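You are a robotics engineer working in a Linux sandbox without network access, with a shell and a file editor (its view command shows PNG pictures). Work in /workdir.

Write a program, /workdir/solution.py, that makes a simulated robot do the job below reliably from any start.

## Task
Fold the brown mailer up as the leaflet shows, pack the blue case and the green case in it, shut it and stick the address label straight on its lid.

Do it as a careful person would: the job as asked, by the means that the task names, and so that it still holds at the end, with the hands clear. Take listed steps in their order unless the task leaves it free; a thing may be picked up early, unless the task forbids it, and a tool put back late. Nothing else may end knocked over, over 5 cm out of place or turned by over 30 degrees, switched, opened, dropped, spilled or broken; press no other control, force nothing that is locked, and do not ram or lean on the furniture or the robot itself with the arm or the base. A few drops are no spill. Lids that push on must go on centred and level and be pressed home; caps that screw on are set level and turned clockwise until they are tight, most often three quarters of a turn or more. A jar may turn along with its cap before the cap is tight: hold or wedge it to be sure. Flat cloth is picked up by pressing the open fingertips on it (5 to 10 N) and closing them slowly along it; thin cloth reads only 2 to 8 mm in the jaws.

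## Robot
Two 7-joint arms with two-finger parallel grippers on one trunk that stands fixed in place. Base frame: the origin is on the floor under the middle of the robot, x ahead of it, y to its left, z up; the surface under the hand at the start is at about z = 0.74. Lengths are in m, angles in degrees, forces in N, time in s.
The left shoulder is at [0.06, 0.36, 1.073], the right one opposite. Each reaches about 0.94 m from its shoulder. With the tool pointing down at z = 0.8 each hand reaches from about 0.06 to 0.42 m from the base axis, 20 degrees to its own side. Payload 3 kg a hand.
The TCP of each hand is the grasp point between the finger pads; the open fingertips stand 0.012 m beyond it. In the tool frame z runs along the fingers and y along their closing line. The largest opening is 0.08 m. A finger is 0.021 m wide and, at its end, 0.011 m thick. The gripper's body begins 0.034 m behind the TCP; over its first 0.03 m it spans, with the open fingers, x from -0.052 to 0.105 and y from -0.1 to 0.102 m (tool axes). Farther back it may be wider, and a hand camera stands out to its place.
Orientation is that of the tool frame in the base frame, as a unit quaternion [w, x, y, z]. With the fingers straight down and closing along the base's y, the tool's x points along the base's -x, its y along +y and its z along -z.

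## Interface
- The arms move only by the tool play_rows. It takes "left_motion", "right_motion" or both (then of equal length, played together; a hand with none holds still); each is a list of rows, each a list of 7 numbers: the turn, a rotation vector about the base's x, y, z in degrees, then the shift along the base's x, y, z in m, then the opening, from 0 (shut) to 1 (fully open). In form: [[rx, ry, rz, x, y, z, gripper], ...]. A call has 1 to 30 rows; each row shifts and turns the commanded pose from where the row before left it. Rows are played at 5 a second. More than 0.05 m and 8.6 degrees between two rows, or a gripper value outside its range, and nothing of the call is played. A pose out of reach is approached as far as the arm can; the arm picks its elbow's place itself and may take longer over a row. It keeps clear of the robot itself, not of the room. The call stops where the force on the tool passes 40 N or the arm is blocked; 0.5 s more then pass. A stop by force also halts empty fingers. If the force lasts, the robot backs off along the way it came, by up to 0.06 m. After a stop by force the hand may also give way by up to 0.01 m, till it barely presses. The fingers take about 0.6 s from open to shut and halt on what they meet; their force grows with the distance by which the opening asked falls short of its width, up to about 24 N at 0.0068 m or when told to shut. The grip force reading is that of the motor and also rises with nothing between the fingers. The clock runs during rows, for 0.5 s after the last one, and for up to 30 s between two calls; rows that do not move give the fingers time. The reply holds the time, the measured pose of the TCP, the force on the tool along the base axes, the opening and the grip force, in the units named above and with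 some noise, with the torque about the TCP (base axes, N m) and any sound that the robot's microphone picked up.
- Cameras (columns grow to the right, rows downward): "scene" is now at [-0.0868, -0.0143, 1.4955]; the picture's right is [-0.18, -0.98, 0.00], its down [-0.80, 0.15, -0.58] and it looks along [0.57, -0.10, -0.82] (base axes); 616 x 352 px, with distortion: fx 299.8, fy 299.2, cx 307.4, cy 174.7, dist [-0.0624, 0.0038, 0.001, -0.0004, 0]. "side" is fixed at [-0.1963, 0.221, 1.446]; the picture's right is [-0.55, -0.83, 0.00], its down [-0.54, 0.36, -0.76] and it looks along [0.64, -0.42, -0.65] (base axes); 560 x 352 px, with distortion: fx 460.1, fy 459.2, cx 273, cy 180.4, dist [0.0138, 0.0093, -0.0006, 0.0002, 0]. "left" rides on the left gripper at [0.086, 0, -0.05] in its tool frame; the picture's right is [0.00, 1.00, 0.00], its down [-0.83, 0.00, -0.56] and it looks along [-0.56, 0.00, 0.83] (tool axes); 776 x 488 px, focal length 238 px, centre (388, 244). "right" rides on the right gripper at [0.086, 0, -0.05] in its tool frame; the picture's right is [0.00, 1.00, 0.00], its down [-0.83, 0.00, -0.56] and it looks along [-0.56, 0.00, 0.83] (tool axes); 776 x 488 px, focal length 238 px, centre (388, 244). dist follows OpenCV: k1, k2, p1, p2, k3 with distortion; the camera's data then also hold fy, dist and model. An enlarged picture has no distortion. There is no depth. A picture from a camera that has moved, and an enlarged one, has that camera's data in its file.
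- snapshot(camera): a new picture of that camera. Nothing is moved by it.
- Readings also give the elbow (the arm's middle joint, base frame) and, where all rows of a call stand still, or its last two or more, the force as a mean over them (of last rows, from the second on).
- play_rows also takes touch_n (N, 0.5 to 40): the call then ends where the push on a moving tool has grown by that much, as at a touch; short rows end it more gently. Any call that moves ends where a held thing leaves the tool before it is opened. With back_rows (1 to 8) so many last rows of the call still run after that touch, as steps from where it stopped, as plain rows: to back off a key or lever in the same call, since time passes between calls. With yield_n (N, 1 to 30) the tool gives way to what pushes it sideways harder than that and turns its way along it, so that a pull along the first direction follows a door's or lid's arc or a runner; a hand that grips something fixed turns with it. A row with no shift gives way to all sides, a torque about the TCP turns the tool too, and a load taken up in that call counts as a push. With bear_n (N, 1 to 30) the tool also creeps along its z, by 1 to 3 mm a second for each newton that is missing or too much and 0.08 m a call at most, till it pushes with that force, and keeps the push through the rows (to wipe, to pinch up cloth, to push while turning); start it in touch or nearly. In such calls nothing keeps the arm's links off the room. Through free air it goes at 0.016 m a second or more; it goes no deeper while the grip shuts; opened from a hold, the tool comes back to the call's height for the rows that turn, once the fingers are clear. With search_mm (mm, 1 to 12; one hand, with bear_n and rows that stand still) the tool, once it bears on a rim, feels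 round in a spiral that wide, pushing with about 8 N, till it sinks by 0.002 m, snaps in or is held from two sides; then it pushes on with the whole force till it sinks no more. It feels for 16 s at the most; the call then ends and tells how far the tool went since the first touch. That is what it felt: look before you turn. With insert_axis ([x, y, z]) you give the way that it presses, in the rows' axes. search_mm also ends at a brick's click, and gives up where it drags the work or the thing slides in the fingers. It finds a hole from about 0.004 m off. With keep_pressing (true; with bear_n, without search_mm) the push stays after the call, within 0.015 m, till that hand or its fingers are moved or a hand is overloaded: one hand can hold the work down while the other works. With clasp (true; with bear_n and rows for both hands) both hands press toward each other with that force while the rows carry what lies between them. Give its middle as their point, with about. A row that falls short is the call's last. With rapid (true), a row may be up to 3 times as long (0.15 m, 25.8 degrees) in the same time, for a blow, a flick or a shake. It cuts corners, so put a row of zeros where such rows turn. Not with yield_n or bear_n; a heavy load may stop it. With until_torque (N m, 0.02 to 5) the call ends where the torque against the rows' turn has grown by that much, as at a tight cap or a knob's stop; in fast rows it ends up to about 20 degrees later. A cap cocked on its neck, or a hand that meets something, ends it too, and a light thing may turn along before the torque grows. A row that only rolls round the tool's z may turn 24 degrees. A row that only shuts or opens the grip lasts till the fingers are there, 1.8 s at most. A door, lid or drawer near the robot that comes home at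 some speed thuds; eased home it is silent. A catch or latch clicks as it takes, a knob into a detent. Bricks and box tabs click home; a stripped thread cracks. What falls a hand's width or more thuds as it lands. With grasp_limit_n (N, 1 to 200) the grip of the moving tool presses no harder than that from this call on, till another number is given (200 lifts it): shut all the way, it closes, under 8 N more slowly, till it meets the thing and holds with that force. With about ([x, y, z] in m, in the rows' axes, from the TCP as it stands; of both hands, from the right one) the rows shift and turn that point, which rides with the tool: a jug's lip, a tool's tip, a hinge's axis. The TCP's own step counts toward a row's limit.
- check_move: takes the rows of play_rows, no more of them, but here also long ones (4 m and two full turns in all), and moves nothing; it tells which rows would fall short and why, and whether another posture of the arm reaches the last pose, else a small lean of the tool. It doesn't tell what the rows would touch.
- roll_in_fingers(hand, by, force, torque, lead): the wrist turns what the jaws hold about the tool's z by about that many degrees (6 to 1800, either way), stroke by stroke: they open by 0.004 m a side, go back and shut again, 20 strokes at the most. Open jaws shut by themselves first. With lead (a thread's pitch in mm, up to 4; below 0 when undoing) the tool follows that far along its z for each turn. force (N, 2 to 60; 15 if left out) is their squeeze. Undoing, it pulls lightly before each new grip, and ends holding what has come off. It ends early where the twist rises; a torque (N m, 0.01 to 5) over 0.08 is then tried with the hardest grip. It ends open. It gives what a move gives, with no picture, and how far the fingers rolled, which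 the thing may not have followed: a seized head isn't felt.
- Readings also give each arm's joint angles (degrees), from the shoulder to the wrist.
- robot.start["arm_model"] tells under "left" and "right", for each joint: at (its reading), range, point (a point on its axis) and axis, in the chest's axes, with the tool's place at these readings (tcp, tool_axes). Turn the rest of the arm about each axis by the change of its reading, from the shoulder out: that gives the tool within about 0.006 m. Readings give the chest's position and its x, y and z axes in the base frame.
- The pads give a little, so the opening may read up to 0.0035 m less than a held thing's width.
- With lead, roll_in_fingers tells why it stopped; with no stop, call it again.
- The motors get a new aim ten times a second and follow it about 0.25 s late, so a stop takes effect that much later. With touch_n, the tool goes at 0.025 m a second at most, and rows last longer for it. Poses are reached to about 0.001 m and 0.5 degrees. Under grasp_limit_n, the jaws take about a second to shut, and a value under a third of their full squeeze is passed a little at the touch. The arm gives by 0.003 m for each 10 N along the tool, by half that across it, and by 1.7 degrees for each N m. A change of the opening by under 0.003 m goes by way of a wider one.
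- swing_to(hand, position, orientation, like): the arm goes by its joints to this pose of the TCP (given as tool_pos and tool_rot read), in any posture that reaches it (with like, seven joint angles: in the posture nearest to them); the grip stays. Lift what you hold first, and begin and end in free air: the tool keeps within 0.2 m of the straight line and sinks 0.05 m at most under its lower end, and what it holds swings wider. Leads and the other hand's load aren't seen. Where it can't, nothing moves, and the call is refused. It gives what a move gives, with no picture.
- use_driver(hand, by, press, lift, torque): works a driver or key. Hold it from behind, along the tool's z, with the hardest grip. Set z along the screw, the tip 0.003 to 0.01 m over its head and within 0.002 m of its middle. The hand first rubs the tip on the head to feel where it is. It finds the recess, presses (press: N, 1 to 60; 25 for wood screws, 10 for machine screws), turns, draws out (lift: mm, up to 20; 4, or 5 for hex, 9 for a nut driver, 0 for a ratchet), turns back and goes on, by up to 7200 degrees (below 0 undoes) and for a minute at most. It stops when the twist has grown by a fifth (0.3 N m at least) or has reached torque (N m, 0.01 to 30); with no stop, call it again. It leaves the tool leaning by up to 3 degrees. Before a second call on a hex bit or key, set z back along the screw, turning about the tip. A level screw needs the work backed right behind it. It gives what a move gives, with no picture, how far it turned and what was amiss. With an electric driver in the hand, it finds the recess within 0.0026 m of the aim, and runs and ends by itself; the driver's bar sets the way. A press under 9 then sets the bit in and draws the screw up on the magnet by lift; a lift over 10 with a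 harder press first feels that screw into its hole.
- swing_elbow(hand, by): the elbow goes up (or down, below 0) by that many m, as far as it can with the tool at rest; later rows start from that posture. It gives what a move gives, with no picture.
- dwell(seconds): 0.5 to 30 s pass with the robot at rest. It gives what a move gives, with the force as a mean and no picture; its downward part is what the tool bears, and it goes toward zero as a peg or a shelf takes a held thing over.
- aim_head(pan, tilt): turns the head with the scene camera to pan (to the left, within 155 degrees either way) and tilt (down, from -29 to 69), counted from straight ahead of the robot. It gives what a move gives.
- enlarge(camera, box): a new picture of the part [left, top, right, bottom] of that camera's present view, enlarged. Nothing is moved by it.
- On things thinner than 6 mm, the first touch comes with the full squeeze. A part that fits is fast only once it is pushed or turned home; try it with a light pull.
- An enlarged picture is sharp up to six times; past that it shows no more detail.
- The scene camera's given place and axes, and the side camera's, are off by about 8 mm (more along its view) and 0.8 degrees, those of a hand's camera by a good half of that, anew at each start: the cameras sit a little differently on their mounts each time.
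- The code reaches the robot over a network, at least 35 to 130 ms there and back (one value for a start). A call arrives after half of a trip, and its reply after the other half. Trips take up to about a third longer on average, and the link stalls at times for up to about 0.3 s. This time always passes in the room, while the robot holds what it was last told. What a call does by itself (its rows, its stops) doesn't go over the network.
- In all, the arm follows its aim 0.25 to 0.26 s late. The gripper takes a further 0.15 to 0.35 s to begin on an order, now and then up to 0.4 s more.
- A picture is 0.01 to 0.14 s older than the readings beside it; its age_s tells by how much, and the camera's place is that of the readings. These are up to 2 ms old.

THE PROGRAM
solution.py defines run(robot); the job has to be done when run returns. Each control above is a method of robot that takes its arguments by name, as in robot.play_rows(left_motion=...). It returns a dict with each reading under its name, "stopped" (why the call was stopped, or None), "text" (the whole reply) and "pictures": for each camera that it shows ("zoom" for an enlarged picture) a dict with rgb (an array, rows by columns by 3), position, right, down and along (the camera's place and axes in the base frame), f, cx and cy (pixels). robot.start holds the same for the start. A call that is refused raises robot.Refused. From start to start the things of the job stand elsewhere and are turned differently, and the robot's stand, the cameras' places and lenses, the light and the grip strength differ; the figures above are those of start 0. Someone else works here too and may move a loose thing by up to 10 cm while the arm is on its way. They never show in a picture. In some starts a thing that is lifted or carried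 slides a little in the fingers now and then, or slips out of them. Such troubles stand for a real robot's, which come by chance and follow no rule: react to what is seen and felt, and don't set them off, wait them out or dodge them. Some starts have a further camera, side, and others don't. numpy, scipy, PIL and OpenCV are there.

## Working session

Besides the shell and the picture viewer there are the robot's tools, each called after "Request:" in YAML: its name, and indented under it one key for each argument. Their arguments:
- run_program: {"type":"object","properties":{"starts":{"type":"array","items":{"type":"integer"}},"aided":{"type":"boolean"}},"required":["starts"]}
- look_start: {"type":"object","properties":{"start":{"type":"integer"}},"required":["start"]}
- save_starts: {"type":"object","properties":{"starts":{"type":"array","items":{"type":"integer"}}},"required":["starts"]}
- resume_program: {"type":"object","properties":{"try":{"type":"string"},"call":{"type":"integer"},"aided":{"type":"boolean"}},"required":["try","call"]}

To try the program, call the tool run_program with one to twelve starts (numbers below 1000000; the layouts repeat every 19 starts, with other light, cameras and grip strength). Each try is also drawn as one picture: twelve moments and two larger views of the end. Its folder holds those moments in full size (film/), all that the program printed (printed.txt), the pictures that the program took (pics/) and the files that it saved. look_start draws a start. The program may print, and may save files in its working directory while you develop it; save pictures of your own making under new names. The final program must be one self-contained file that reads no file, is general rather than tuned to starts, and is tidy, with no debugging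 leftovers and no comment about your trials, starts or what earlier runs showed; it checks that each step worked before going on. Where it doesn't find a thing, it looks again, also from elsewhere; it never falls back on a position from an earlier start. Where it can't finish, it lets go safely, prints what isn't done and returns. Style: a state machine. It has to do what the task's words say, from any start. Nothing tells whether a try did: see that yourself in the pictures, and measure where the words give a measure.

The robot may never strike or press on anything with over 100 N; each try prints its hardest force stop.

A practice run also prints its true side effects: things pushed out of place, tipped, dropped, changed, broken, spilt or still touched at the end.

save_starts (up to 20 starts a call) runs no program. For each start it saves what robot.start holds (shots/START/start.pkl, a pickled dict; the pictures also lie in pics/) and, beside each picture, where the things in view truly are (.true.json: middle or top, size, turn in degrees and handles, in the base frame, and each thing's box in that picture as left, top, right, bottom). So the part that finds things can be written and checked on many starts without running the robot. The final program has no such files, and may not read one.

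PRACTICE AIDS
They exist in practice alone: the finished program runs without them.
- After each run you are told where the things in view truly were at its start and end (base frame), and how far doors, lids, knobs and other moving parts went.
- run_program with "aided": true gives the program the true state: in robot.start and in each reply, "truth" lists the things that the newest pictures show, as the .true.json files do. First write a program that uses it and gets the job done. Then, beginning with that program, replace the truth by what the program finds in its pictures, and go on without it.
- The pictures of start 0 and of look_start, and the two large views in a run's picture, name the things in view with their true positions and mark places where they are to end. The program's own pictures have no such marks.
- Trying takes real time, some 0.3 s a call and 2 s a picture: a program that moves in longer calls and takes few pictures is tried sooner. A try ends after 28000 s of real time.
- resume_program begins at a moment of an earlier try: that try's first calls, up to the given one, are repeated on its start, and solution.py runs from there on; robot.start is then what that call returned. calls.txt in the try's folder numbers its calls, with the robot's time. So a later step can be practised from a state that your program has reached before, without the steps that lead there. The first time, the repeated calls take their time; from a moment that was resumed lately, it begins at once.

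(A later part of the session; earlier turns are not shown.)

View /workdir/runs/035_start8/film.png

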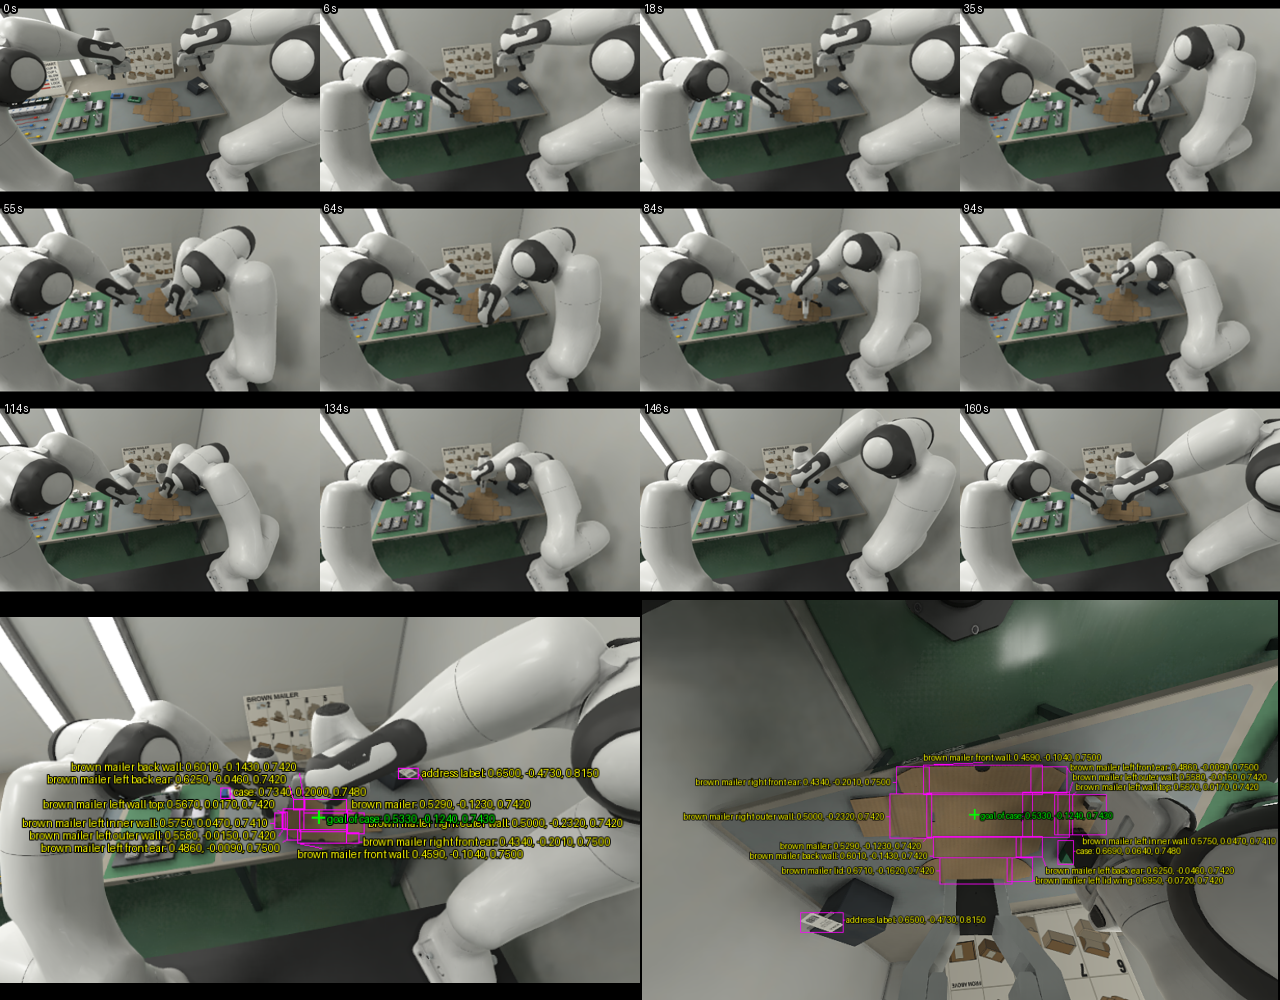

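```bash
cd /workdir; head -4 runs/035_start8/printed.txt; head -3 runs/035_start27/printed.txt; cat runs/033_start8/printed.txt; sed -n 1,2p runs/002_start4/printed.txt | cut -c1-2600
```

```text
LIFT S 9 N 15 c [40. 43. -1.  0.] w 54.8 F 13  -> w 53.5 F 22          t=23  | liw=22 lwt=13 @[1. 0. 2.] -0 0
set      t=27  | liw=5 lwt=1 @[ 0. -1.  2.] -0 0
LIFT S 9 N 15 c [45. 96.  4.  1.] w 53.3 F 14  -> w 52.0 F 24          t=53  | riw=22 rwt=12 liw=5 @[0. 0. 2.] 0 0
set      t=58  | riw=5 rwt=1 liw=5 @[ 1. -1.  2.] 0 0
LIFT S 9 N 15 c [49. 31.  6.] w 51.1 F 13  -> w 49.5 F 21          t=20  | liw=27 lwt=7 @[2. 1. 2.] -0 0
set      t=24  | liw=7 @[ 1. -1.  2.] -0 0
LIFT S 9 N 15 c [38. 67. 12.  0.] w 54.6 F 14  -> w 52.6 F 24          t=48  | riw=24 rwt=11 liw=7 @[2. 0. 2.] 0 0
LIFT S 9 N 15 c [72. 23.  6.] w 67.2 F 15  -> w 61.5 F 20 right lid wing 39.3 set 15.1 moved [ 1.5 -1.7] t 26.2
LIFT S 6 N 10 c [44. 18. -2.] w 54.0 F 8  -> w 14.8 F 6 right back ear 0.4 set 0.4 moved [6.1 0.5] t 49.6
LIFT S 6 N 10 c [ 64.  29. -23.] w 39.4 F 8  -> w 24.3 F 9 right front ear 5.3 set 5.3 moved [-9.7  1.7] t 73.3
LIFT S 9 N 15 c [36. 14.  9.] w 67.4 F 12  -> w 64.5 F 22 right inner wall 18.8 set 2.9 moved [-1.  -0.2] t 97.0
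LIFT S 9 N 15 c [72. 24. -4.] w 60.8 F 14  -> w 54.8 F 21 left front ear 43.7 set 17.2 moved [2.7 1.7] t 121.2
LIFT S 6 N 10 c [ 51.  12. -23.] w 46.0 F 8  -> w 0.0 F 3 left inner wall 0.5 set 0.5 moved [-7.5  1.3] t 144.8
LIFT S 9 N 15 c [ 51.  16. -13.] w 57.4 F 13  -> w 55.0 F 19 tuck flap 33.0 set 11.0 moved [-1.2 -7.5] t 169.5
LIFT S 9 N 15 c [41. 23.  2.] w 63.5 F 14  -> w 60.6 F 24 front wall 31.2 set 10.3 moved [0.2 3.2] t 194.0
['stopped', 'text', 'clock', 'left_tool_pos', 'left_tool_rot', 'left_force', 'left_ft_torque', 'left_gripper_width', 'left_gripper_force', 'left_joint angles', 'left_elbow', 'right_tool_pos', 'right_tool_rot', 'right_force', 'right_ft_torque', 'right_gripper_width', 'right_gripper_force', 'right_joint angles', 'right_elbow', 'chest position', 'chest axes', 'head pan, tilt', 'truth', 'pictures', 'arm_model']
{'left': {'at': [20.43, -3.72, 5.09, 125.94, 0.39, 57.77, 25.32], 'range': [[-164.0, 164.0], [-99.0, 99.0], [-164.0, 164.0], [6.0, 174.0], [-164.0, 164.0], [-33.0, 179.0], [-209.0, 119.0]], 'point': [[0.06, 0.36, 0.0], [0.06, 0.36, 0.0], [0.0408, 0.3672, 0.3153], [0.1151, 0.3317, 0.3207], [0.4483, 0.1735, 0.1856], [0.4483, 0.1735, 0.1856], [0.5278, 0.1359, 0.0786]], 'axis': [[0.0, 0.0, -1.0], [0.3491, 0.9371, 0.0], [0.0608, -0.0227, -0.9979], [0.4307, 0.9025, 0.0058], [-0.7647, 0.3615, 0.5334], [0.4274, 0.9041, 0.0], [0.0, 0.0, 1.0]], 'slides': [False, False, False, False, False, False, False], 'tcp': [0.5278, 0.1359, -0.0214], 'tool_axes': [[-1.0, -0.0003, 0.0], [-0.0003, 1.0, 0.0], [0.0, 0.0, -1.0]]}, 'right': {'at': [3.0, -0.87, 0.99, 130.07, 0.02, 50.8, 3.96], 'range': [[-164.0, 164.0], [-99.0, 99.0], [-164.0, 164.0], [6.0, 174.0], [-164.0, 164.0], [-33.0, 179.0], [-209.0, 119.0]], 'point': [[0.06, -0.36, 0.0], [0.06, -0.36, 0.0],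 [0.0552, -0.3603, 0.316], [0.1375, -0.3545, 0.3172], [0.4864, -0.3302, 0.1385], [0.4864, -0.3302, 0.1385], [0.5742, -0.3241, 0.0315]], 'axis': [[0.0, 0.0, 1.0], [-0.0524, 0.9986, 0.0], [-0.0152, -0.0008, 0.9999], [-0.0696, 0.9976, -0.0003], [0.7731, 0.0538, -0.632], [-0.0694, 0.9976, 0.0], [0.0001, 0.0, -1.0]], 'slides': [False, False, False, False, False, False, False], 'tcp': [0.5742, -0.3241, -0.0685], 'tool_axes': [[-1.0, -0.0003, -0.0001], [-0.0003, 1.0, 0.0], [0.0001, 0.0, -1.0]]}}
```

```bash
cd /workdir; cat dev/ortho.py; python dev/ortho.py; python - <<'E'
import json,glob
for s in range(19):
    T={}
    for f in glob.glob(f'shots/{s}/pics/*.true.json'):
        d=json.load(open(f)); d=d if isinstance(d,list) else d.get('truth',d.get('things'))
        for t in d: T[(t['name'],tuple(round(x,2) for x in t['centre']))]=t
    print(s,'; '.join('%s %.2f %.2f %d'%(k[0].replace('brown mailer','M'),*k[1][:2],t.get('yaw',0)) for k,t in sorted(T.items()) if not k[0].startswith('brown mailer ') and k[0]!='address label')[:330])
E
```

```text
import pickle,json,cv2,numpy as np,sys
def proj(c,P):
    d=P-np.array(c['position']); z=d@np.array(c['along']); x=d@np.array(c['right'])/z; y=d@np.array(c['down'])/z
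    k=c.get('dist')
    if k is not None:
        r2=x*x+y*y; m=1+k[0]*r2+k[1]*r2*r2
        x,y=x*m+2*k[2]*x*y+k[3]*(r2+2*x*x),y*m+k[2]*(r2+2*y*y)+2*k[3]*x*y
    return c['f']*x+c['cx'],c.get('fy',c['f'])*y+c['cy']
out=[]
for s in range(19):
    st=pickle.load(open(f'/workdir/shots/{s}/start.pkl','rb')); c=st['pictures']['scene']
    X,Y=np.meshgrid(np.arange(1.05,0.1,-0.003),np.arange(0.5,-0.7,-0.003),indexing='ij')
    u,v=proj(c,np.stack([X,Y,0*X+0.74],-1))
    im=cv2.remap(c['rgb'][...,::-1].copy(),u.astype('f4'),v.astype('f4'),cv2.INTER_LINEAR)
    im=np.clip(255*(im/np.percentile(im,99))**0.8,0,255).astype('u1')
    for x in(0.3,0.5,0.7,0.9):
        for y in (0.4,0.2,0,-0.2,-0.4,-0.6): cv2.circle(im,(int((0.5-y)/0.003),int((1.05-x)/0.003)),2,(0,0,255) if y else (0,255,255),-1)
    cv2.putText(im,str(s),(3,18),0,0.7,(0,255,255),2); out.append(im)
out.append(out[0]*0)
cv2.imwrite('/tmp/m.png',np.vstack([np.hstack(out[i:i+5]) for i in range(0,20,5)]))Traceback (most recent call last):
  File "<stdin>", line 6, in <module>
KeyError: 'centre'
```

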